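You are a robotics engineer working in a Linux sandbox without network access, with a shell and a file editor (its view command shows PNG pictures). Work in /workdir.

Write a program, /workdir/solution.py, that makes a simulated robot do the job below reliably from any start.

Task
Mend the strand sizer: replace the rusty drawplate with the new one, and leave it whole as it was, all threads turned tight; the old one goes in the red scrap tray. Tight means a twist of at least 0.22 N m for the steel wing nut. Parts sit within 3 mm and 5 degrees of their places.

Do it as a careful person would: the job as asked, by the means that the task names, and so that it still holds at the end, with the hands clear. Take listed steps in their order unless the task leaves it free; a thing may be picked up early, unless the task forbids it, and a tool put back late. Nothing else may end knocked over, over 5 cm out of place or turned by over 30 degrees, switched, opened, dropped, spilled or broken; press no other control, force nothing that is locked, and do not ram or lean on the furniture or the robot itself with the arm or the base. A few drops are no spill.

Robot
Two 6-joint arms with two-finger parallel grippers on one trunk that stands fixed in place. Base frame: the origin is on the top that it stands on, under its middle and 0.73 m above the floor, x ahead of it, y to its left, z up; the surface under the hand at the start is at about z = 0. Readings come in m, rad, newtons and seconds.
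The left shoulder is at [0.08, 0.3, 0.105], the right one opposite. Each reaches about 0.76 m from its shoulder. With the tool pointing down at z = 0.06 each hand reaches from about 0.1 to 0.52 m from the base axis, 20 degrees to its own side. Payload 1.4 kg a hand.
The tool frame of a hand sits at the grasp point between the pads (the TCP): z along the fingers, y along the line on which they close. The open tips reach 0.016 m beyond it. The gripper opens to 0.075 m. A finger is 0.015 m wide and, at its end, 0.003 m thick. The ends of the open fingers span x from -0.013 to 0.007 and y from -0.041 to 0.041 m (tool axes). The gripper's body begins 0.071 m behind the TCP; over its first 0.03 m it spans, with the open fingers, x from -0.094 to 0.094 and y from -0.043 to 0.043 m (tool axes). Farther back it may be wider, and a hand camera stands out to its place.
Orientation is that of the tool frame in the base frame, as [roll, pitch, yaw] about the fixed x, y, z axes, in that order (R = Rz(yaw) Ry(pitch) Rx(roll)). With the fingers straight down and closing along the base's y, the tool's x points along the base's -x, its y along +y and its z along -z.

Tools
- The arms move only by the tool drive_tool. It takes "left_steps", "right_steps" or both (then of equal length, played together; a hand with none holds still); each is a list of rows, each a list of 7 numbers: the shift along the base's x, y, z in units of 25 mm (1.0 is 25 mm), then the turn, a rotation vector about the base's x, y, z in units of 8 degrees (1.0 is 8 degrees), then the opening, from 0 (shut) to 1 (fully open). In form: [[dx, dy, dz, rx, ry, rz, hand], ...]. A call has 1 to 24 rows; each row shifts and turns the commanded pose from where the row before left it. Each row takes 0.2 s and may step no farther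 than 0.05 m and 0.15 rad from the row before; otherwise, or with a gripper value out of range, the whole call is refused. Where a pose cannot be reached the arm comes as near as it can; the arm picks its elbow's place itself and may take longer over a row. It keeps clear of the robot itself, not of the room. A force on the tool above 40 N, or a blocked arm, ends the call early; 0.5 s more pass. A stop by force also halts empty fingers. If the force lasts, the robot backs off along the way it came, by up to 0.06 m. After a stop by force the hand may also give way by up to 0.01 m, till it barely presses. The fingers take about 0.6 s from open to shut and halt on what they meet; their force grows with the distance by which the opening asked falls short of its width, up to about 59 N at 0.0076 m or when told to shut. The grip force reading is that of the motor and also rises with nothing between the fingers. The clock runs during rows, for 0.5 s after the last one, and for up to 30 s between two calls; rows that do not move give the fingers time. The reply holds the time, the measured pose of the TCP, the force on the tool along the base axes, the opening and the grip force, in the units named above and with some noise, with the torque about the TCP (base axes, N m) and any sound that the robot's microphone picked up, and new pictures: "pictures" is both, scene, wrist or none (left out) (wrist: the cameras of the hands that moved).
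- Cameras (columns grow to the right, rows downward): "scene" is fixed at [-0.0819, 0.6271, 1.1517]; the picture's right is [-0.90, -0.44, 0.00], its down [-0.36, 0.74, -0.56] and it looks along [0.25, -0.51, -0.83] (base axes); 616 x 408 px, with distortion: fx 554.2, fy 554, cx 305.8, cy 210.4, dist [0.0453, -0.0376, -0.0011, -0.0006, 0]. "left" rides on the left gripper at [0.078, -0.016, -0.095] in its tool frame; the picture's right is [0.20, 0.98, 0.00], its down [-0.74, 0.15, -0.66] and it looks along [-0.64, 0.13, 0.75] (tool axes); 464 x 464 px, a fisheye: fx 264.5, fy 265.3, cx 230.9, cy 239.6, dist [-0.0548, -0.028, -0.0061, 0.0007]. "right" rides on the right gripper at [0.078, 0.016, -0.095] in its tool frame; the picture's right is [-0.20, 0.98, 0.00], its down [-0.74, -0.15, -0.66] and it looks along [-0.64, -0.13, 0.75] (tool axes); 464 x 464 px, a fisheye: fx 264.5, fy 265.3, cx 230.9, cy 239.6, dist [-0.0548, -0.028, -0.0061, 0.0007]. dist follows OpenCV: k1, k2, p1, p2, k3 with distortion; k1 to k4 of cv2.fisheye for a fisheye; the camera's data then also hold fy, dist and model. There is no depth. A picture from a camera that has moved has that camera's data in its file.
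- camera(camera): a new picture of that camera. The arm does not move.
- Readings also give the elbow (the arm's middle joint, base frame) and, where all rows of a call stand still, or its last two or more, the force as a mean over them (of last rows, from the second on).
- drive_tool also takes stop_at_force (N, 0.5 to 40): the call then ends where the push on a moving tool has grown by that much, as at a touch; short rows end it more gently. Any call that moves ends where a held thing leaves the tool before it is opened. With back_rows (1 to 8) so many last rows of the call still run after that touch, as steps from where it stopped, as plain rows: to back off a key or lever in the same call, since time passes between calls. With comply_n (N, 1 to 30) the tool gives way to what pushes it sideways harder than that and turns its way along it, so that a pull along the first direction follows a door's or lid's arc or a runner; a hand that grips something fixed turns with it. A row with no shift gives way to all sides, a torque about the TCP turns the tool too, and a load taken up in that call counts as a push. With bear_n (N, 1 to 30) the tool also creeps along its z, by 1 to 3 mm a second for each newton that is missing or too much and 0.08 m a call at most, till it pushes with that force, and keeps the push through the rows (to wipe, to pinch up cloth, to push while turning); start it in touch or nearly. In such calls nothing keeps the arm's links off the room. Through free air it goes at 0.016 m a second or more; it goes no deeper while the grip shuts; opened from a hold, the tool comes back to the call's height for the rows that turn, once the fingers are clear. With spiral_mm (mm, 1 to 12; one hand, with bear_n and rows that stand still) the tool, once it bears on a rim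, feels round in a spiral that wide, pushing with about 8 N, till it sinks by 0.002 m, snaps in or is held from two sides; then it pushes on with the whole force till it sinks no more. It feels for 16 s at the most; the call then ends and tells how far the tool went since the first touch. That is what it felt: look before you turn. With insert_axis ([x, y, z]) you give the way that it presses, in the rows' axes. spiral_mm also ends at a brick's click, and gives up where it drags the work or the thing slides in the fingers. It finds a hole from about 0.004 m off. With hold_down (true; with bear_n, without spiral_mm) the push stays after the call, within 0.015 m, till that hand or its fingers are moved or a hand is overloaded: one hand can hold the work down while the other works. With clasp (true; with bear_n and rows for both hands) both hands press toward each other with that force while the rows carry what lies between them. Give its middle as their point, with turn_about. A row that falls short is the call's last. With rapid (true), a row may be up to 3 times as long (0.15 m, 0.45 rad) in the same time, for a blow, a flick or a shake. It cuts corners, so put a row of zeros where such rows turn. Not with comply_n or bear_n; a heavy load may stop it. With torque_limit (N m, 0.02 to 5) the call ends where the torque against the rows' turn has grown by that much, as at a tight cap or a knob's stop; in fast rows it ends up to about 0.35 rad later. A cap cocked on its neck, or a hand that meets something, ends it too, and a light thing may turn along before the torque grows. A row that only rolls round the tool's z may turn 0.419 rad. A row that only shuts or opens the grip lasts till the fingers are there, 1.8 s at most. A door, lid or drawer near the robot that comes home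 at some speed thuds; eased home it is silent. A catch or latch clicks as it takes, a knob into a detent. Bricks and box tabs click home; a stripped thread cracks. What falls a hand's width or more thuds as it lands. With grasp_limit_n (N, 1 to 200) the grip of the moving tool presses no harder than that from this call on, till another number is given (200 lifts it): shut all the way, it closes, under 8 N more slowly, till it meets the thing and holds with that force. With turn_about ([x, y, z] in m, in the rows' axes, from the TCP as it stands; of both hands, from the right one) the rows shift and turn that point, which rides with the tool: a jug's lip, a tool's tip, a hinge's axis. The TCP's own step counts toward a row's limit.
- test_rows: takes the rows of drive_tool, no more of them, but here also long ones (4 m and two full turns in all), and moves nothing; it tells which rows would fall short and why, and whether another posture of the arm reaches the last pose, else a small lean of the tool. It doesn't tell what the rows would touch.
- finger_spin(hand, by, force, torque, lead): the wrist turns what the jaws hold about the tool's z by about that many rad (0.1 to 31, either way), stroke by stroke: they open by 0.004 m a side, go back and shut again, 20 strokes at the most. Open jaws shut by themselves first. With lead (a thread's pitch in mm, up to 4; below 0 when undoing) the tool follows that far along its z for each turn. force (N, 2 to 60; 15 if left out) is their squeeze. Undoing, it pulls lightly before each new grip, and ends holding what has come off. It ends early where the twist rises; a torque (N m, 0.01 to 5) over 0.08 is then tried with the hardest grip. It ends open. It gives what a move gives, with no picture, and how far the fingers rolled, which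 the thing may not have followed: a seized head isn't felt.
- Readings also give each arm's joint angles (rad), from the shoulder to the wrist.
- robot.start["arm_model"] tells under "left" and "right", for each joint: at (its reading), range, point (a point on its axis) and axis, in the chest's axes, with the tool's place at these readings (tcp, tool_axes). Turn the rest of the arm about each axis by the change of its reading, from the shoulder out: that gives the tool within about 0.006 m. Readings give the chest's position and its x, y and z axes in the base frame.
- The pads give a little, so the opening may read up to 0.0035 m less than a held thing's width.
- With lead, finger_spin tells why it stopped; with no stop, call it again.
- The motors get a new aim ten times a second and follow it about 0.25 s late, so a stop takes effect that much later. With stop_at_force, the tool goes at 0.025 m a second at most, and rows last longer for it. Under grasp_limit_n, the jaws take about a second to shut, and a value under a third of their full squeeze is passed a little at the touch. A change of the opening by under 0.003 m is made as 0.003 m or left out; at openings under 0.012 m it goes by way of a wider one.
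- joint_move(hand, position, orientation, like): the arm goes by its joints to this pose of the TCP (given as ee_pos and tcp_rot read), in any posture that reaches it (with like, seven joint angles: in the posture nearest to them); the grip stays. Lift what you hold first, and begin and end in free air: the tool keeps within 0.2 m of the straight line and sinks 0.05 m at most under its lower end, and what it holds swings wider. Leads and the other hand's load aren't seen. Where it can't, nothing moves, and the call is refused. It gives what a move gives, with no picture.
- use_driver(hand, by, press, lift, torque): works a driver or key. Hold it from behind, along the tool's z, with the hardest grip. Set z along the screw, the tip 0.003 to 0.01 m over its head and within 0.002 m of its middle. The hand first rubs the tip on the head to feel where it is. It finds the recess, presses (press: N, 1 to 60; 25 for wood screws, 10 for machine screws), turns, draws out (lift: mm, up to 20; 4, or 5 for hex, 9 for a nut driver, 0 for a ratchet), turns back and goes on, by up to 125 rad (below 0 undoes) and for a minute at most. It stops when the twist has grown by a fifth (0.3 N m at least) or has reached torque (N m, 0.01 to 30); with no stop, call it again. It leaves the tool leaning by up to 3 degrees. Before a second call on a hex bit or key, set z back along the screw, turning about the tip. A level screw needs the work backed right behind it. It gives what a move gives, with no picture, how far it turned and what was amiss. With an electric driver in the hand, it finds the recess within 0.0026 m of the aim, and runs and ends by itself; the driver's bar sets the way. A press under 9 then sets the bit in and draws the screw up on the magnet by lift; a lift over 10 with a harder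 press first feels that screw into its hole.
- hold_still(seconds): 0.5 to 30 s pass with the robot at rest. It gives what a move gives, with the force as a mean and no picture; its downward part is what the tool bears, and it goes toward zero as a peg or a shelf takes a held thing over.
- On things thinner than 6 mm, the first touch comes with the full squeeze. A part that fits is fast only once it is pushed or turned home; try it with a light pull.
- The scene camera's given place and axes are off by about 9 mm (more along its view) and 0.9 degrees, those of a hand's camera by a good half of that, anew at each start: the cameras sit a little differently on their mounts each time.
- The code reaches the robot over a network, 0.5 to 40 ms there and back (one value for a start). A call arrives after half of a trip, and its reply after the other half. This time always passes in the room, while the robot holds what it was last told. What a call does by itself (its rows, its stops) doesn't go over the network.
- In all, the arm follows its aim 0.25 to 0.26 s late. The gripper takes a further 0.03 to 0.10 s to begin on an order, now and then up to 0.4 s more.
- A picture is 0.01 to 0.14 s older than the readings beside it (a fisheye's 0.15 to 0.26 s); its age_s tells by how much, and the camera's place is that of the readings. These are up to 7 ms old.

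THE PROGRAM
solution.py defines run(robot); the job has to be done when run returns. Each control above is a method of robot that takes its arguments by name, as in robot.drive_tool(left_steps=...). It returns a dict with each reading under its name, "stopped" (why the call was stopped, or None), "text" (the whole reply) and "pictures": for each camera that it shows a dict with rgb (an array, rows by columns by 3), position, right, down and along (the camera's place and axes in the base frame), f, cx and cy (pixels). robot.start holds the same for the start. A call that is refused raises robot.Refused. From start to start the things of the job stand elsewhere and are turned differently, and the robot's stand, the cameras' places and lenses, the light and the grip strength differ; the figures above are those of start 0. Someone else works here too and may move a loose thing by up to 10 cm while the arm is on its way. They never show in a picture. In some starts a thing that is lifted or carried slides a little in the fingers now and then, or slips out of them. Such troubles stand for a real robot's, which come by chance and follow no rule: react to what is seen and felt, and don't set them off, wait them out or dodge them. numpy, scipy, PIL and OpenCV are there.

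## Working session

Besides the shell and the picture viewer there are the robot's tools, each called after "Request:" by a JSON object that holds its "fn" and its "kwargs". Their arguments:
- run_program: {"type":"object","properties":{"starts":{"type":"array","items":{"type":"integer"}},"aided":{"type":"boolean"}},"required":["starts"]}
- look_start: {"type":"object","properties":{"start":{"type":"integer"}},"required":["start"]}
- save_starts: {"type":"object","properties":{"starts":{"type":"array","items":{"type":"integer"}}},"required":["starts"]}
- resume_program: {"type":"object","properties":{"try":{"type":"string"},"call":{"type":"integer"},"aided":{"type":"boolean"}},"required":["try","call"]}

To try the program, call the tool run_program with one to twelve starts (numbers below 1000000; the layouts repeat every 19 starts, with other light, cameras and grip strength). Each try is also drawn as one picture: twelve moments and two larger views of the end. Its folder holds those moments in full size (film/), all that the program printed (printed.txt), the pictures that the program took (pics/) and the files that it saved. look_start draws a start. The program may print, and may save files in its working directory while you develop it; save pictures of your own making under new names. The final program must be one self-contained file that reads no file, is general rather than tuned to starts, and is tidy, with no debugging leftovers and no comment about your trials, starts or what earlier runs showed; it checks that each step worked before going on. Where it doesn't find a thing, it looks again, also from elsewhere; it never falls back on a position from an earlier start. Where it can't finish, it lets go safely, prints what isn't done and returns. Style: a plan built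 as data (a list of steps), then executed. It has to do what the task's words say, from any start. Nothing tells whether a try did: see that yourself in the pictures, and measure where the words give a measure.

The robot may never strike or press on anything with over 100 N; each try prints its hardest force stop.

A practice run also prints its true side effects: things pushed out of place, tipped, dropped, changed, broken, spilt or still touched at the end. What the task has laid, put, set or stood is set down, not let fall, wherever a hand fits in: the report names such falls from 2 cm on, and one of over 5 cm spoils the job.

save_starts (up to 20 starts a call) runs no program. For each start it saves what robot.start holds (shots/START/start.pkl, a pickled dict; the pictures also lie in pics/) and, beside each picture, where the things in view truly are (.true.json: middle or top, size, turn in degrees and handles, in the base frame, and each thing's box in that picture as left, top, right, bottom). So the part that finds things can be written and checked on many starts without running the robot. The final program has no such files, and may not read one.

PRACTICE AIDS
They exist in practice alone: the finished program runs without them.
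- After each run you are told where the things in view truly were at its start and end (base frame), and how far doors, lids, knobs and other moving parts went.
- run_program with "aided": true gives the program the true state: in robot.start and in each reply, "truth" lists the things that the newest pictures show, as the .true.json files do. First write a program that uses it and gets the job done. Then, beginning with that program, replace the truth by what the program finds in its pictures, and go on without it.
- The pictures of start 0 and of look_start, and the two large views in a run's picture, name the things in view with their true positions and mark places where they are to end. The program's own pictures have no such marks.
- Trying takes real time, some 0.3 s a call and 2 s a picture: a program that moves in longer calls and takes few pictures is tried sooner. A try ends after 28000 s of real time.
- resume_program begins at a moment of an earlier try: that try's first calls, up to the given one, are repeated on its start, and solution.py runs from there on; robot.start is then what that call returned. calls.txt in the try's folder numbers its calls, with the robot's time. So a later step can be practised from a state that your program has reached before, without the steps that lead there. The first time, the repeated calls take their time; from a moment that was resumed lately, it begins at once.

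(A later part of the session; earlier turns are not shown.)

```bash
cd /workdir && sed -n 420,800p src/g_job.py
```

```text
        return arm.tool[2, 3] - tool[2, 3]

    def release(self, arm, place):
        """Let go of a load that comes to rest at this place, and draw the fingers clear of it."""
        part, grasp = arm.load, arm.grasp
        arm.relax()
        way = self.way_out(part, arm.tool @ arm.held, arm.tool)
        arm.load, part.place = None, place
        if len(way) > 1:
            arm.open(grasp.width + 6 * MM)
        else:
            arm.open(grasp.width + 4 * MM, grasp.opening)
        arm.unhindered(arm.move(*way, stride=0.015))

    def lay_down(self, arm, toward, floor=0.0):
        """Let go of a plate. One that stands on its edge sinks flat, leaning on a finger all the way."""
        part = arm.load
        if arm.grasp.makeshift:
            return self.release(arm, shifted(arm.tool @ arm.held, EZ * (floor - part.lowest(arm.tool @ arm.held))))
        arm.relax()
        start, stand = arm.tool, upright(arm.tool @ arm.held)
        way = np.sign(stand[:3, 0] @ toward)
        tips, aims, gaps = start[2, 3] - stand[2, 3] - TIP, [], []
        for lean in np.repeat(np.arange(0, 91, 6), 2) * DEG:
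            reach, height = part.size[2] * np.sin(lean), np.clip(part.size[2] * np.cos(lean) - 20 * MM, 6 * MM, tips)
            gap = 12 * MM + 63 * MM * np.sin(lean) ** 2
            shift = way * stand[:3, 0] * (reach + 2 * MM - gap / 2) * (lean > 0) + EZ * (height - tips)
            aims.append(arm.aim_for(shifted(start, shift)))
            gaps.append(gap / 0.075)
        arm.load, part.place = None, stand @ pose((way * 1.5 * MM, 0, 1.5 * MM), rot(EY * way * np.pi / 2))
        arm.unhindered(arm.drive(aims, gaps))
        arm.unhindered(arm.move(shifted(arm.tool, EZ * 0.06), stride=0.015))

    @staticmethod
    def stance(part, grasp, held):
        """How a held part can be set down: upright, or as nearly so as the hand can lean. A flat plate stays flat."""
        tool, hand = inv(held), hand_points(grasp.width + 6 * MM)
        if part.thin:
            flat = part.laid(rot(EY * np.sign(tool[0, 2]) * np.pi / 2))
            return shifted(flat, EZ * max(0, -carry(flat @ tool, hand)[:, 2].min())) if grasp.makeshift else pose()
        lean, axis = np.arccos(np.clip(-tool[2, 2], -1, 1)), unit(np.cross(EZ, tool[:3, 2]))
        for most in np.arange(55 if part.round else 42, -1, -5) * DEG:
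            place = part.laid(rot(axis * max(lean - most, 0)))
            if (carry(place @ tool, hand)[:, 2] > 0.1 * (TIP - hand[:, 2]) - MM).all():
                break
        return place

    def bare_places(self, arm, part, grasp, held, stance, reserved, span):
        """Places on bare bench for a part in this stance, those close to its home first."""
        bench = self.bench
        room, charted = bench.elbow_room(reserved), bench.charted()
        cells, lean = GRID[::4, ::4].reshape(-1, 3), slant(stance @ inv(held))
        offsets = (cells - arm.shoulder)[:, :2]
        usable = (at_cells(room, cells) > 25 * MM) & (abs(np.linalg.norm(offsets, axis=1) - 0.28) < span - 0.03 * lean)
        usable &= carry(inv(bench.robot.place), cells)[:, 0] > 0.09
        cells, azimuths, options = cells[usable], heading(offsets[usable].T), []
        way = np.linalg.norm((cells - part.home[:3, 3])[:, :2], axis=1)
        if self.stretched(arm, part):
            way += 3 * (np.linalg.norm((cells - self.nearest(part.home[:3, 3]).shoulder)[:, :2], axis=1) - 0.38).clip(0)
        for yaw in np.arange(-180, 180, 30 if part.round and lean < 0.3 else 15) * DEG:
            place = spin(yaw) @ stance
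            tool = place @ inv(held)
            least = at_cells(room, cells[:, None] + carry(place, part.points)).min(1)
            hand = swept([tool], grasp.opening)[hand_points(0)[:, 2] > -0.11]
            known = at_cells(charted, cells[:, None] + hand).all(1)
            roll = abs(wrap(arm.polar(tool)[2] + arm.azimuth(tool[:3, 3]) - azimuths))
            inward = -lean * np.cos(heading(tool[:3, 2]) - azimuths)
            cost = way - 2 * least.clip(0, 0.04) + 0.01 * roll + 0.05 * inward
            good = known & (least > 12 * MM) & (roll < 100 * DEG) & (inward < 0.2)
            if part is bench.new:  # so that this hand can take it by the end that serves to pass it on
                good &= abs(wrap(heading(place[:3, 1] * arm.shoulder[1]) - azimuths)) < 105 * DEG
            options += [(value, shifted(place, at)) for value, at in zip(cost[good], cells[good])]
        return [place for _, place in sorted(options, key=lambda option: option[0])]

    def parking(self, arm, part, grasp, held, reserved=()):
        """A place for a part with room for the hand: close by, or else farther off, or else as the part lay."""
        stance, lying = self.stance(part, grasp, held), part.laid(grasp.lay)
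        wishes = (stance, list(reserved), 0.12, 18 * MM), (stance, [], 0.24, 10 * MM), (lying, [], 0.2, 10 * MM)
        for *wish, berth in wishes:
            awkward = []
            for place in self.bare_places(arm, part, grasp, held, *wish):
                if len(awkward) > 4 or any(np.linalg.norm((place - other)[:2, 3]) < 0.04 for other in awkward):
                    continue
                tool = place @ inv(held)
                tools = [shifted(levelled(tool), EZ * 0.03), shifted(tool, EZ * 0.02), tool]
                tools += self.way_out(part, place, tool)
                room = self.bench.clearance(swept(tools, grasp.opening), part)
                if room > berth and max(map(arm.strain, tools)) < 0.1 * DEG:
                    if arm.load is not part or self.route(arm, tools[0])[1] == 0:
                        return place
                    awkward.append(place)
            if awkward:
                return awkward[0]
        raise Trouble(f"there is no bare place for the {part.name}")

    def set_down(self, arm, place, leeway=6 * MM):
        """Lower the load from just above a place till it bears there."""
        arm.settle(shifted(place @ inv(arm.held), EZ * 0.015), 2 * MM)
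        if self.lower(arm, place @ inv(arm.held), 8 * MM) > leeway:
            raise Trouble(f"something is in the way of the {arm.load.name}")

    def park(self, arm):
        """Set the load down on the bench. A place is kept free for the bar; one that fails is not tried again."""
        part, bar, reserved = arm.load, self.bench.parts["clamp bar"], []
        if bar.mounted and (choice := self.choose(bar, self.freed(bar))):
            porter, grasp = choice
            reserved = [copy(bar)]
            reserved[0].place = self.parking(porter, bar, grasp, inv(grasp.tool))
        place = self.parking(arm, part, arm.grasp, arm.held, reserved)
        self.bench.shunned.append(place[:3, 3])
        self.travel(arm, shifted(levelled(place @ inv(arm.held)), EZ * 0.03))
        self.bench.look(arm)
        self.set_down(arm, place)
        self.bench.shunned.pop()
        place = arm.tool @ arm.held
        if part.thin:
            self.lay_down(arm, place[:3, 0])
        elif tipping(place) < 70 * DEG:
            self.release(arm, pose([*place[:2, 3], part.lowest(place)], upright(place)))
        else:
            self.release(arm, place)
        self.watch(arm, part)

    @staticmethod
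    def freed(part, by=6 * MM):
        """A part's place straight above its home, just free of the sizer."""
        return pose([*part.home[:2, 3], part.entry + by])

    def sidestep(self, arm):
        """Take a plate to the side of the sizer, so that it passes the studs at a distance."""
        beside = shifted(self.freed(arm.load, 10 * MM), EX * np.sign(arm.shoulder[0]) * 0.045)
        self.travel(arm, beside @ inv(arm.held))
        self.bench.look(arm)

    def square_up(self, arm):
        """Stand a plate on the sizer's base, where it cannot fall between the slack fingers, and grip it anew."""
        part, grasp = arm.load, arm.grasp
        stand = shifted(part.home, EX * np.sign(arm.shoulder[0]) * 0.031)
        self.sidestep(arm)
        arm.unhindered(arm.move(shifted(stand, EZ * 0.02) @ inv(arm.held), stride=0.015))
        self.bench.look(arm)
        self.set_down(arm, stand, 15 * MM)
        arm.relax()
        stand = upright(pose([*(arm.tool @ arm.held)[:2, 3], stand[2, 3]], arm.tool @ arm.held))
        arm.open(grasp.width + 4 * MM)
        arm.settle(stand @ grasp.tool)
        self.grip(arm, part, grasp)
        self.lift(arm, part, grasp, stand)

    @staticmethod
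    def aim(arm, place, aside=0.0):
        """The tool pose that brings the load to a place, or some mm aside. A round part keeps its turn."""
        if arm.load.round:
            place = pose(place[:3, 3], upright(arm.tool @ arm.held))
        return shifted(place, EY * aside * MM) @ inv(arm.held)

    def insert(self, arm, roll=0.0):
        """Bring the load over its place, line it up by pictures and lower it till it is seated. Where it catches,
        it is drawn up and tried anew, also a little to either side."""
        part = arm.load
        if part.thin and np.linalg.norm((arm.tool @ arm.held)[:2, 3]) > 0.01:
            self.sidestep(arm)
        over = self.freed(part, 10 * MM) @ inv(arm.held)
        self.travel(arm, arm.at_polar(over[2, 3], *arm.polar(over)[:2], roll) if part.round else over)
        entered, catch, seated = (-7 * MM, 6, 9 * MM) if part.thin else (-4 * MM, 12, 3.5 * MM)
        for aside in (0, 0, 1.5, -1.5):
            for rise, within in ((7 * MM, MM), (4 * MM, 0.6 * MM)):
                self.bench.look(arm)
                if part.thin and apart(inv(arm.grasp.tool), arm.held, 0.07) > 14 * MM:
                    raise Trouble(f"the {part.name} sits askew in the fingers")
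                arm.settle(self.aim(arm, self.freed(part, rise), aside), within)
            free = arm.force[2] + catch
            if (self.lower(arm, self.aim(arm, self.freed(part, entered), aside), 2 * MM) < MM and arm.force[2] < free
                    and self.lower(arm, self.aim(arm, part.seat)) < seated):
                return
            self.draw_up(arm)
        raise Trouble(f"the {part.name} does not go in")


# ---------------------------------------------------------------- the steps of the job

STROKE_END, WINGS_PASS = 90 * DEG, 64 * MM


class Job(Handler):

    def take_off(self, part):
        """Set a part on the bench, unless it stands there already."""
        if self.holder(part) or part.lowest(part.place) > 4 * MM or slant(part.place) > 3 * DEG:
            self.park(self.pick(part, self.freed(part)))

    def put_on(self, part):
        if not part.mounted:
            arm = self.take(part, self.freed(part), part.home)
            self.insert(arm)
            self.release(arm, part.home)
            if not self.bench.seated(self.bench.look(arm), part, part.home):
                self.bench.forget(part)
                raise Trouble(f"the {part.name} does not sit in its place")
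        part.place, part.mounted = part.home, True

    def in_tray(self, part):
        corners = carry(inv(self.bench.tray.place) @ part.place, part.shape.corners)
        return (abs(corners) < self.bench.tray.size * (0.5, 0.5, 1) + 5 * MM).all()

    def scrap(self, part):
        """Lay the plate in the tray. If it has fallen in, one try is made to lay it down anew."""
        if self.holder(part) or part.fell or not self.in_tray(part):
            part.fell = False
            arm = self.pick(part, *[self.freed(part)] * part.mounted, self.bench.tray.place)
            if np.linalg.norm(arm.tool[:2, 3]) < 0.03 and not arm.grasp.makeshift:
                self.sidestep(arm)
            self.into_tray(arm)
            self.watch(arm, part)
            if not self.in_tray(part):
                raise Trouble(f"the {part.name} does not lie in the tray")

    def into_tray(self, arm):
        tray, stance = self.bench.tray, self.stance(arm.load, arm.grasp, arm.held)
        foot = pose((0 if arm.grasp.makeshift else -24 * MM, 0, 4 * MM))
        stand = min((foot @ spin(turn) @ stance for turn in (0, np.pi)),
                    key=lambda stand: abs(arm.polar(tray.place @ stand @ inv(arm.held))[2]))
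        self.travel(arm, shifted(tray.place @ stand, EZ * 0.04) @ inv(arm.held))
        view = self.bench.look(arm)
        if not self.bench.follow(view, tray):
            self.find(tray, [view])
            raise Trouble("the tray is not where it was")
        arm.settle(shifted(tray.place @ stand, EZ * 0.03) @ inv(arm.held), 2 * MM)
        if self.lower(arm, tray.place @ stand @ inv(arm.held), 8 * MM) > 12 * MM:
            raise Trouble("the plate did not reach the tray's floor")
        self.lay_down(arm, tray.place[:3, 0], foot[2, 3])

    # ---- the wing nuts

    @staticmethod
    def on_nut(arm, part, roll):
        at = carry(part.place, part.grasps[0].tool[:3, 3])
        return arm.at_polar(at[2], *arm.polar(pose(at))[:2], roll)

    def rolling(self, arm, part, to, lead=0.0):
        """The commands that roll the hand round a stud, rising by `lead` for each rad."""
        start = arm.polar(arm.tool)[2]
        rolls = np.linspace(start, to, 2 + int(abs(to - start) / 0.402))[1:]
        return arm.way(arm.aim, [shifted(self.on_nut(arm, part, roll), EZ * lead * (roll - start)) for roll in rolls])

    def stroke(self, arm, part, to, limit):
        """Turn a gripped nut along its thread. Tells why the turn stopped short, or None."""
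        start, lead = arm.polar(arm.tool)[2], PITCH / (2 * np.pi)
        stopped = arm.drive(self.rolling(arm, part, to, lead), torque_limit=limit)
        turned = arm.polar(arm.tool)[2] - start
        part.place = shifted(part.place @ spin(turned), EZ * lead * turned)
        return stopped

    def regrip(self, arm, part, roll):
        """Open wide, roll back over the wings and take the hub again."""
        aims = [arm.aim] + self.rolling(arm, part, roll)
        arm.unhindered(arm.drive(aims, [WINGS_PASS / 0.075] * len(aims)))
        self.grip(arm, part, part.grasps[0])

    @staticmethod
    def wing_roll(arm, part, way):
        """The roll at which the fingers lie along the wings, at the start of a stroke this way round."""
        roll = heading(part.place[:3, 0]) - arm.azimuth(part.place[:3, 3])
        return wrap(roll + way * 30 * DEG, np.pi) - way * 30 * DEG

    def take_hub(self, part, way):
        """Take a nut that is on its stud by its hub. Where the wings were misjudged, a light grip finds the way."""
        arm, grasp = self.nearest(part.place[:3, 3]), part.grasps[0]
        over = self.above(part, part.place, part.place @ grasp.tool)
        self.travel(arm, shifted(self.on_nut(arm, part, self.wing_roll(arm, part, way)), over))
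        arm.open(WINGS_PASS)
        self.bench.look(arm)
        roll = arm.polar(arm.tool)[2]
        arm.settle(shifted(self.on_nut(arm, part, roll), over), 2 * MM)
        arm.unhindered(arm.creep(shifted(self.on_nut(arm, part, roll), EZ * 2 * MM), 12 * MM, stop_at_force=25))
        self.bench.follow_nut(self.bench.look(arm), part)
        for _ in range(7):
            roll = self.wing_roll(arm, part, way)
            arm.unhindered(arm.drive(self.rolling(arm, part, roll)))
            arm.settle(self.on_nut(arm, part, roll), MM)
            arm.open(0, grasp_limit_n=8)
            if arm.gap < grasp.width - 6 * MM:
                self.bench.forget(part)
                raise Trouble(f"the {part.name} is not on its stud")
            if arm.gap < grasp.width + 1.5 * MM:
                self.grip(arm, part, grasp)
                return arm
            arm.open(WINGS_PASS)
            part.place = part.place @ spin(27 * DEG)
        raise Trouble(f"the fingers do not get at the hub of the {part.name}")

    @staticmethod
    def comes_off(arm):
        """Whether the gripped nut follows a light pull."""
        start, aim = arm.tool, arm.aim
        arm.creep(shifted(start, EZ * 7 * MM), 3.5 * MM)
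        if arm.tool[2, 3] - start[2, 3] > 4 * MM:
            return True
        arm.drive(arm.line(arm.aim, aim, 7 * MM))
        return False

    def unscrew(self, part):
        if part.mounted:
            arm = self.take_hub(part, 1)
            for _ in range(20):
                stopped = self.stroke(arm, part, STROKE_END, 0.35)
                if (stopped or part.place[2, 3] > THREAD_TOP - 2 * MM) and self.comes_off(arm):
                    self.lift(arm, part, part.grasps[0], shifted(self.bench.forget(part), EZ * 6 * MM))
                    break
                arm.unhindered(stopped)
                self.regrip(arm, part, -STROKE_END)
            else:
                raise Trouble(f"the {part.name} does not come off")
        self.take_off(part)

    def start_thread(self, part):
        """Set a nut on its stud and give it half a turn, bearing on it lightly. It must then resist a pull."""
        arm = self.take(part, self.freed(part))
        self.insert(arm, STROKE_END)
        arm.relax()
        part.place = pose([*part.seat[:2, 3], arm.tool[2, 3] - arm.grasp.tool[2, 3] - MM], upright(arm.tool @ arm.held))
        self.stroke(arm, part, -STROKE_END, 0.3)
        if self.comes_off(arm):
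            self.bench.forget(part)
            raise Trouble(f"the {part.name} does not catch its thread")
        part.place[2, 3] = THREAD_TOP - PITCH / 2
        part.mounted, arm.load = True, None
        self.regrip(arm, part, STROKE_END)
        return arm

    def screw_on(self, part):
        arm = self.take_hub(part, -1) if part.mounted else self.start_thread(part)
        for _ in range(20):
            if self.stroke(arm, part, -STROKE_END, 0.3):
                break
            self.regrip(arm, part, STROKE_END)
        else:
            raise Trouble(f"the {part.name} does not get tight")
        if part.place[2, 3] > part.home[2, 3] + 3 * MM:
            raise Trouble(f"the {part.name} stopped short of its collar")
        self.tighten(arm, part)
        arm.relax()
        arm.open(part.grasps[0].width + 6 * MM, WINGS_PASS)
        arm.unhindered(arm.move(shifted(arm.tool, self.above(part, part.place, arm.tool)), stride=0.015))
        self.bench.follow_nut(self.bench.look(arm), part)

    @staticmethod
    def tighten(arm, part):
        """Turn on in small steps till the twist is well over what is asked."""
        enough = max(arm.torque[2] + 0.35, 0.5)
        for _ in range(15):
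            arm.unhindered(arm.drive([arm.aim @ spin(4 * DEG)] * 3))
            print('   tz', arm.torque[2], np.degrees(arm.polar(arm.tool)[2]))  # dev
            if arm.torque[2] > enough:
                return
        raise Trouble(f"the {part.name} does not get tight")

    # ---- going through the plan

    def clear_hands(self):
        """Bring each working hand up into free air; an empty one opens first."""
        for arm in self.arms:
            if arm.load:
                self.draw_up(arm)
            elif not arm.resting:
                arm.open(min(arm.gap + 0.02, 0.075))
                height, (azimuth, radius, *turn) = arm.tool[2, 3], arm.polar(arm.tool)
                height += np.clip(0.155 - height, 0.005, 0.05)
                arm.move(arm.at_polar(height, azimuth, max(radius, min(height, 0.15)), *turn), stride=0.015)
            if abs(arm.tool[2, 1]) > 0.5:
                arm.move(shifted(levelled(arm.tool), EZ * 0.01))

    def recover(self, afresh):
        """After a trouble: free the hands and find what is lost. To start `afresh`, a load is set down. The new
        plate would fall flat, and is gripped anew instead."""
        self.clear_hands()
        for arm in self.arms:
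            if arm.load is self.bench.new and not arm.grasp.makeshift:
                self.square_up(arm)
            elif afresh and arm.load and not arm.load.thin:
                self.park(arm)
```

```bash
cd /workdir && cat src/e_arm.py
```

```text
from d_things import *  # dev


# ---------------------------------------------------------------- the arms

MOST_ROLL = 150 * DEG


class Trouble(Exception):
    """A step did not come out as it should."""


class OutOfReach(Trouble):
    """An arm fell short of a pose, so as not to meet the robot."""


class Chain:
    """The joints of one arm, as the robot describes them."""

    USED = [0, 1, 3, 4, 5, 6]

    def __init__(self, model, chest):
        self.zero, self.range = (np.array(model[key])[self.USED] for key in ("at", "range"))
        self.points = carry(chest, np.array(model["point"])[self.USED])
        self.axes = unit(np.array(model["axis"])[self.USED] @ chest[:3, :3].T)
        self.tool = chest @ pose(model["tcp"], Rotation.from_matrix(np.transpose(model["tool_axes"])).as_matrix())

    def forward(self, angles):
        """The tool's pose, and how it moves with each joint."""
        frame, axes, points = np.eye(4), [], []
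        for turn, axis, point in zip(rot(self.axes * (angles - self.zero)[:, None]), self.axes, self.points):
            axes.append(frame[:3, :3] @ axis)
            points.append(carry(frame, point))
            frame = frame @ pose(point - turn @ point, turn)
        frame = frame @ self.tool
        return frame, np.hstack([np.cross(axes, frame[:3, 3] - points), axes]).T

    def inverse(self, goal, angles):
        for _ in range(40):
            frame, rates = self.forward(angles)
            miss = np.r_[goal[:3, 3] - frame[:3, 3], rotvec(goal[:3, :3] @ frame[:3, :3].T)]
            if abs(miss).max() < 2e-5:
                return angles
            step = np.linalg.solve(rates.T @ rates + 1e-6 * np.eye(6), rates.T @ miss)
            angles = angles + step * min(1, 0.4 / abs(step).max())
        return None

    def leeway(self, angles):
        return min((angles - self.range[:, 0]).min(), (self.range[:, 1] - angles).min())


class Arm:
    """One arm. It learns from its pictures how its true pose in the sizer's frame differs from its readings."""

    STAND, OFFSET, SAG, MOUNT, PLAY = slice(0, 6), slice(6, 12), slice(12, 15), slice(15, 21), slice(21, 27)
    PLAY_SIZE = np.array([0.15, 0.12, 0.2, 0.3, 0.3, 0.3]) * DEG

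    def __init__(self, robot, side):
        start = robot.start
        self.robot, self.side, self.stand = robot, side, pose()
        self.chain = Chain(start["arm_model"][side], pose(start["chest position"], np.transpose(start["chest axes"])))
        self.state = np.zeros(27)
        self.state[self.SAG] = 0.0, 0.09, 0.0
        self.doubt = np.diag(np.r_[np.zeros(6), np.full(6, 2 * DEG), np.full(3, 0.05), np.full(3, 4.5 * MM),
                                   np.full(3, 0.35 * DEG), self.PLAY_SIZE] ** 2)
        self.angles = np.array(start[side + "_joint angles"])[Chain.USED]
        self.take(start)
        self.aim, self.grip = self.reading, 1.0
        self.load, self.grasp, self.held, self.resting, self.missed = None, None, None, False, []
        self.mount = inv(self.reading) @ View(start["pictures"][side]).read

    # ---- where the hand is

    def anchor(self, sizer, doubt):
        """From now on, reckon in the frame of the sizer, which has about this pose in the base frame."""
        self.stand = inv(sizer)
        self.doubt[self.STAND, self.STAND] = doubt

    def take(self, reply):
        """Note the readings of a reply."""
        side = self.side
        self.reply = reply
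        self.reading = pose(reply[side + "_ee_pos"], Rotation.from_euler("xyz", reply[side + "_tcp_rot"]).as_matrix())
        self.gap = reply[side + "_finger_gap"]
        self.force = self.stand[:3, :3] @ reply[side + "_wrist_force"]
        self.torque = self.stand[:3, :3] @ reply[side + "_ft_torque"]
        rough = np.array(reply[side + "_joint angles"])[Chain.USED]
        exact = self.chain.inverse(self.reading, rough)
        angles = rough if exact is None else exact
        kept = np.ones(27)
        kept[self.PLAY] = np.exp(-abs(angles - self.angles) / 0.25 - 0.02)
        self.state, self.doubt = kept * self.state, np.outer(kept, kept) * self.doubt
        self.doubt[self.PLAY, self.PLAY] += np.diag((1 - kept[self.PLAY] ** 2) * self.PLAY_SIZE ** 2)
        self.angles = angles

    def bend(self, state, angles):
        """How far the joints truly are from their readings."""
        levers = -self.chain.forward(angles)[1][2, 1:4]
        return state[self.OFFSET] + state[self.PLAY] + np.r_[0, state[self.SAG] * (levers - 0.15), 0, 0]

    def tool_at(self, state, angles):
        return motion(state[self.STAND]) @ self.stand @ self.chain.forward(angles + self.bend(state, angles))[0]

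    def camera_at(self, state):
        return self.tool_at(state, self.angles) @ motion(state[self.MOUNT]) @ self.mount

    def hand_at(self, state):
        """The tool's pose in the camera's frame."""
        return inv(motion(state[self.MOUNT]) @ self.mount)

    tool = property(lambda self: self.tool_at(self.state, self.angles))
    camera = property(lambda self: self.camera_at(self.state))
    hand = property(lambda self: self.hand_at(self.state))
    shoulder = property(lambda self: carry(motion(self.state[self.STAND]) @ self.stand, self.chain.points[0]))

    def rates(self, predict, state):
        back = inv(predict(state))
        return np.column_stack([six_of(back @ predict(state + d)) for d in np.eye(27) * 1e-5]) / 1e-5

    def expect(self, predict):
        """A pose that follows from the state, and its doubt."""
        rates = self.rates(predict, self.state)
        return predict(self.state), rates @ self.doubt @ rates.T + spread(0.1 * MM, 0.03 * DEG)

    def learn(self, predict, fit):
        """Correct the state by a pose that was measured in a picture."""
        noise = np.linalg.inv(fit.info + np.linalg.inv(spread(0.1, 1.0))) + spread(0.1 * MM, 0.03 * DEG)
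        state = self.state
        for _ in range(3):
            rates = self.rates(predict, state)
            gain = self.doubt @ rates.T @ np.linalg.inv(rates @ self.doubt @ rates.T + noise)
            state = self.state + gain @ (six_of(inv(predict(state)) @ fit.place) + rates @ (state - self.state))
        doubt = self.doubt - gain @ rates @ self.doubt
        self.state, self.doubt = state, (doubt + doubt.T) / 2

    # ---- moving

    def azimuth(self, point):
        return heading(np.asarray(point) - self.shoulder)

    def polar(self, tool):
        """A tool pose as azimuth and radius round the shoulder, roll, and the two parts of its lean."""
        azimuth, lean = self.azimuth(tool[:3, 3]), np.cross(-EZ, tool[:3, 2])
        lean = unit(lean) * slant(tool)
        roll = wrap(heading(rot(-lean) @ -tool[:3, 0]) - azimuth)
        return np.array([azimuth, np.linalg.norm((tool[:3, 3] - self.shoulder)[:2]), roll, *lean[:2]])

    def at_polar(self, height, azimuth, radius, roll=0.0, *lean):
        at = np.r_[self.shoulder[:2] + radius * np.array([np.cos(azimuth), np.sin(azimuth)]), height]
        return pose(at, rot([*(lean or (0, 0)), 0]) @ downward(at, azimuth + roll)[:3, :3])

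    def drawn_in(self, height, azimuth, roll):
        """A pose close to the shoulder; azimuth and roll count toward the robot's middle."""
        inward = 1 if self.side == "right" else -1
        return self.at_polar(height, heading(self.stand[:3, 0]) + inward * azimuth, 0.2, inward * roll)

    def solve(self, goal):
        """The joint readings at which the tool truly has this pose, and how far they and the true angles go too near
        the joints' ends."""
        azimuth, _, roll = self.polar(goal)[:3]
        seed = np.array([(azimuth - heading(self.stand[:3, 0])) * np.sign(self.chain.axes[0, 2]), 0.1, 1.7, 1.2,
                         np.pi / 2, roll * np.sign(self.chain.axes[5, 2])])
        true = self.chain.inverse(inv(motion(self.state[self.STAND]) @ self.stand) @ goal, seed)
        if true is None:
            return None, 1.0
        angles = true - self.bend(self.state, true - self.bend(self.state, true))
        return angles, max(0.02 - self.chain.leeway(angles), -self.chain.leeway(true))

    def eased(self, goal):
        """A pose, leaning outward no more than it takes to reach it, and the joint readings for it."""
        lean, (outward, radius, roll) = 0.0, self.polar(goal)[:3]
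        while lean < 70 * DEG and abs(roll) < MOST_ROLL and radius < 0.6:
            leaning = pose(goal[:3, 3], tilt(lean, outward) @ goal[:3, :3])
            angles, lack = self.solve(leaning)
            if lack <= 0:
                return leaning, angles
            lean += min(0.45 * lack + 0.1 * DEG, 6 * DEG)
        raise Trouble(f"the {self.side} arm does not reach a pose")

    def strain(self, goal):
        """The lean that the arm would have to add to reach a pose. It counts more if the wrist is rolled near its
        end, or if the arm has fallen short of a pose close by."""
        try:
            leaning, angles = self.eased(goal)
        except Trouble:
            return np.inf
        lean = np.linalg.norm(rotvec(leaning @ inv(goal)))
        rolled = max(0, abs(angles[5]) + 0.15 - self.chain.range[5, 1])
        offs = [apart(pose([*goal[:2, 3], miss[2, 3]], goal), miss, 0.08) for miss in self.missed]
        return lean + 0.3 * rolled + sum(max(0, 1 - off / 0.06) for off in offs) if lean < 30 * DEG else np.inf

    def aim_for(self, goal):
        return self.chain.forward(self.eased(goal)[1])[0]

    def drive(self, aims, grips=None, **options):
        """Play commanded poses, one a row. Tells why the call stopped, or None."""
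        grips = grips or [self.grip] * len(aims)
        for first in range(0, len(aims), 24):
            rows, at = [], self.aim
            for aim, grip in zip(aims[first:first + 24], grips[first:]):
                step = np.r_[aim[:3, 3] - at[:3, 3], rotvec(aim @ inv(at))].round(4)  # the robot takes no finer steps
                at = pose(at[:3, 3] + step[:3], rot(step[3:]) @ at[:3, :3])
                rows.append([*(step[:3] / 0.025), *(step[3:] / (8 * DEG)), float(grip)])
            self.take(self.robot.drive_tool(**{self.side + "_steps": rows}, **options))
            stopped, short = self.reply["stopped"], "out of reach" in self.reply["text"]
            self.grip, self.aim = rows[-1][6], self.reading if stopped or short else at
            if self.load and self.gap < max(self.grasp.width - 5.5 * MM, 0.7 * MM):
                lost, self.load = self.load, None
                lost.fell, lost.last_place = True, self.tool @ self.held
                raise Trouble(f"the {lost.name} has slipped out of the fingers")
            if stopped:
                return stopped
            if short:
                self.missed.append(self.tool @ inv(self.reading) @ aims[-1])
                raise OutOfReach(f"the {self.side} arm would meet the robot")
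        return None

    @staticmethod
    def line(start, end, stride):
        """Commanded poses on the straight way between two. A mere roll may go in longer rows."""
        shift, turn = end[:3, 3] - start[:3, 3], rotvec(end @ inv(start))
        way, angle = np.linalg.norm(shift), np.linalg.norm(turn)
        off_axis = np.linalg.norm(np.cross(turn, start[:3, 2]))
        count = min(max(way / stride, angle / 0.145), max(way / (1.3 * MM), angle / 0.41, off_axis / (2 * DEG)))
        count = max(1, int(np.ceil(count)))
        return [pose(start[:3, 3] + shift * t, rot(turn * t) @ start[:3, :3]) for t in np.arange(1, count + 1) / count]

    def way(self, start, goals, stride=0.035):
        aims = [start]
        for goal in goals:
            aims += self.line(aims[-1], self.aim_for(goal), stride)
        return aims[1:]

    def move(self, *goals, stride=0.035, **options):
        return self.drive(self.way(self.aim, goals, stride), **options)

    def creep(self, goal, stride=0.01, **options):
        """A short move that allows for how far the soft joints now trail their command."""
        lag = (self.aim[:3, 3] - self.reading[:3, 3]).clip(-3 * MM, 3 * MM)
        twist = rotvec(self.aim @ inv(self.reading)).clip(-DEG, DEG)
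        aim = self.aim_for(goal)
        return self.drive(self.line(self.aim, pose(aim[:3, 3] + lag, rot(twist) @ aim[:3, :3]), stride), **options)

    def arrive(self):
        """In free air the tool ends close to its command. If not, it is held up, or a stop has changed the command."""
        astray = apart(self.aim, self.reading, 0.1)
        held_up = astray > 8 * MM and np.linalg.norm(self.force) > 4
        if held_up:
            self.relax()
        if astray > 5 * MM:
            self.aim = self.reading
        self.unhindered(held_up and "something holds it up")

    def settle(self, goal, within=0.7 * MM):
        """Correct the tool's pose till it is close to a goal, or bears on something."""
        before = self.force
        for _ in range(5):
            if apart(self.eased(goal)[0], self.tool, 0.06) < within or np.linalg.norm(self.force - before) > 9:
                return
            self.unhindered(self.creep(goal))

    def unhindered(self, stopped):
        if stopped:
            raise Trouble(f"the {self.side} arm was stopped: {stopped}")

    def relax(self):
        """Take the command back to where the tool is, so that it presses on nothing."""
        self.drive(self.line(self.aim, self.reading, 0.01))

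    def open(self, *gaps, **options):
        return self.drive([self.aim] * len(gaps), [np.clip(gap / 0.075, 0, 1) for gap in gaps], **options)

    def picture(self):
        return View(self.robot.camera(camera=self.side)["pictures"][self.side])
```

```bash
cd /workdir && ls runs/040_start231 && tail -n 130 runs/040_start231/calls.txt | cut -c1-220
```

```text
calls.txt
film
film.png
pics
printed.txt
solution.py
330 638.4 s drive_tool
331 639.1 s drive_tool
332 640.3 s drive_tool
333 640.3 s camera
334 658.9 s drive_tool
335 659.8 s drive_tool
336 660.6 s drive_tool
337 661.9 s drive_tool
338 668.6 s drive_tool
339 672.4 s drive_tool
340 677.4 s drive_tool
341 678.5 s drive_tool
342 679.3 s drive_tool
343 680.6 s drive_tool
344 682.2 s drive_tool
345 683.9 s drive_tool
346 688.3 s drive_tool
347 692.0 s drive_tool
348 693.2 s drive_tool
349 693.2 s camera
350 694.3 s drive_tool
351 696.2 s drive_tool
352 697.5 s drive_tool
353 701.9 s drive_tool
354 703.1 s drive_tool
355 704.0 s drive_tool
356 705.4 s drive_tool
357 706.6 s drive_tool
358 708.7 s drive_tool
359 709.9 s drive_tool
360 709.9 s camera
361 711.4 s drive_tool
362 713.5 s drive_tool
363 713.6 s camera
364 716.2 s drive_tool
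365 717.0 s drive_tool
366 717.0 s camera
367 745.1 s drive_tool
368 746.0 s drive_tool
369 746.8 s drive_tool
370 748.1 s drive_tool
371 756.4 s drive_tool
372 760.4 s drive_tool
373 773.4 s drive_tool
374 774.8 s drive_tool
375 775.5 s drive_tool
376 776.9 s drive_tool
377 778.8 s drive_tool
378 786.5 s drive_tool
379 790.9 s drive_tool
380 794.5 s drive_tool
381 795.7 s drive_tool
382 795.7 s camera
383 796.8 s drive_tool
384 798.8 s drive_tool
385 800.1 s drive_tool
386 805.5 s drive_tool
387 807.0 s drive_tool
388 808.2 s drive_tool
389 809.1 s drive_tool
390 810.3 s drive_tool
391 811.4 s drive_tool
392 815.4 s drive_tool
393 818.9 s drive_tool
394 818.9 s camera
395 821.7 s drive_tool
396 821.7 s camera
397 828.0 s drive_tool
398 831.7 s drive_tool
399 832.5 s drive_tool
400 833.6 s drive_tool
401 833.7 s camera
402 860.4 s drive_tool
403 864.0 s drive_tool
404 868.6 s drive_tool
405 870.0 s drive_tool
406 870.7 s drive_tool
407 872.1 s drive_tool
408 880.0 s drive_tool
409 884.0 s drive_tool
410 888.5 s drive_tool
411 889.8 s drive_tool
412 890.5 s drive_tool
413 891.9 s drive_tool
414 893.6 s drive_tool
415 895.5 s drive_tool
416 896.3 s drive_tool
417 896.3 s camera
418 897.5 s drive_tool
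419 899.5 s drive_tool
420 900.7 s drive_tool
421 905.0 s drive_tool
422 906.1 s drive_tool
423 907.1 s drive_tool
424 908.2 s drive_tool
425 909.4 s drive_tool
426 914.1 s drive_tool
427 917.8 s drive_tool
428 917.8 s camera
429 919.4 s drive_tool
430 920.1 s drive_tool
431 920.1 s camera
432 930.5 s drive_tool
433 934.1 s drive_tool
434 938.4 s drive_tool
435 939.7 s drive_tool
436 940.6 s drive_tool
437 940.7 s camera
438 941.7 s drive_tool
439 942.9 s drive_tool
440 943.9 s drive_tool
441 945.2 s drive_tool
442 950.1 s drive_tool
443 954.2 s drive_tool
444 960.7 s drive_tool
445 962.0 s drive_tool
446 962.8 s drive_tool
447 964.1 s drive_tool
448 970.0 s drive_tool
449 971.2 s drive_tool
450 972.0 s drive_tool
451 973.3 s drive_tool
452 980.3 s drive_tool
453 984.1 s drive_tool
454 997.3 s drive_tool
455 998.7 s drive_tool
456 999.4 s drive_tool
457 1000.8 s drive_tool
458 1005.9 s drive_tool
459 1010.1 s drive_tool
```

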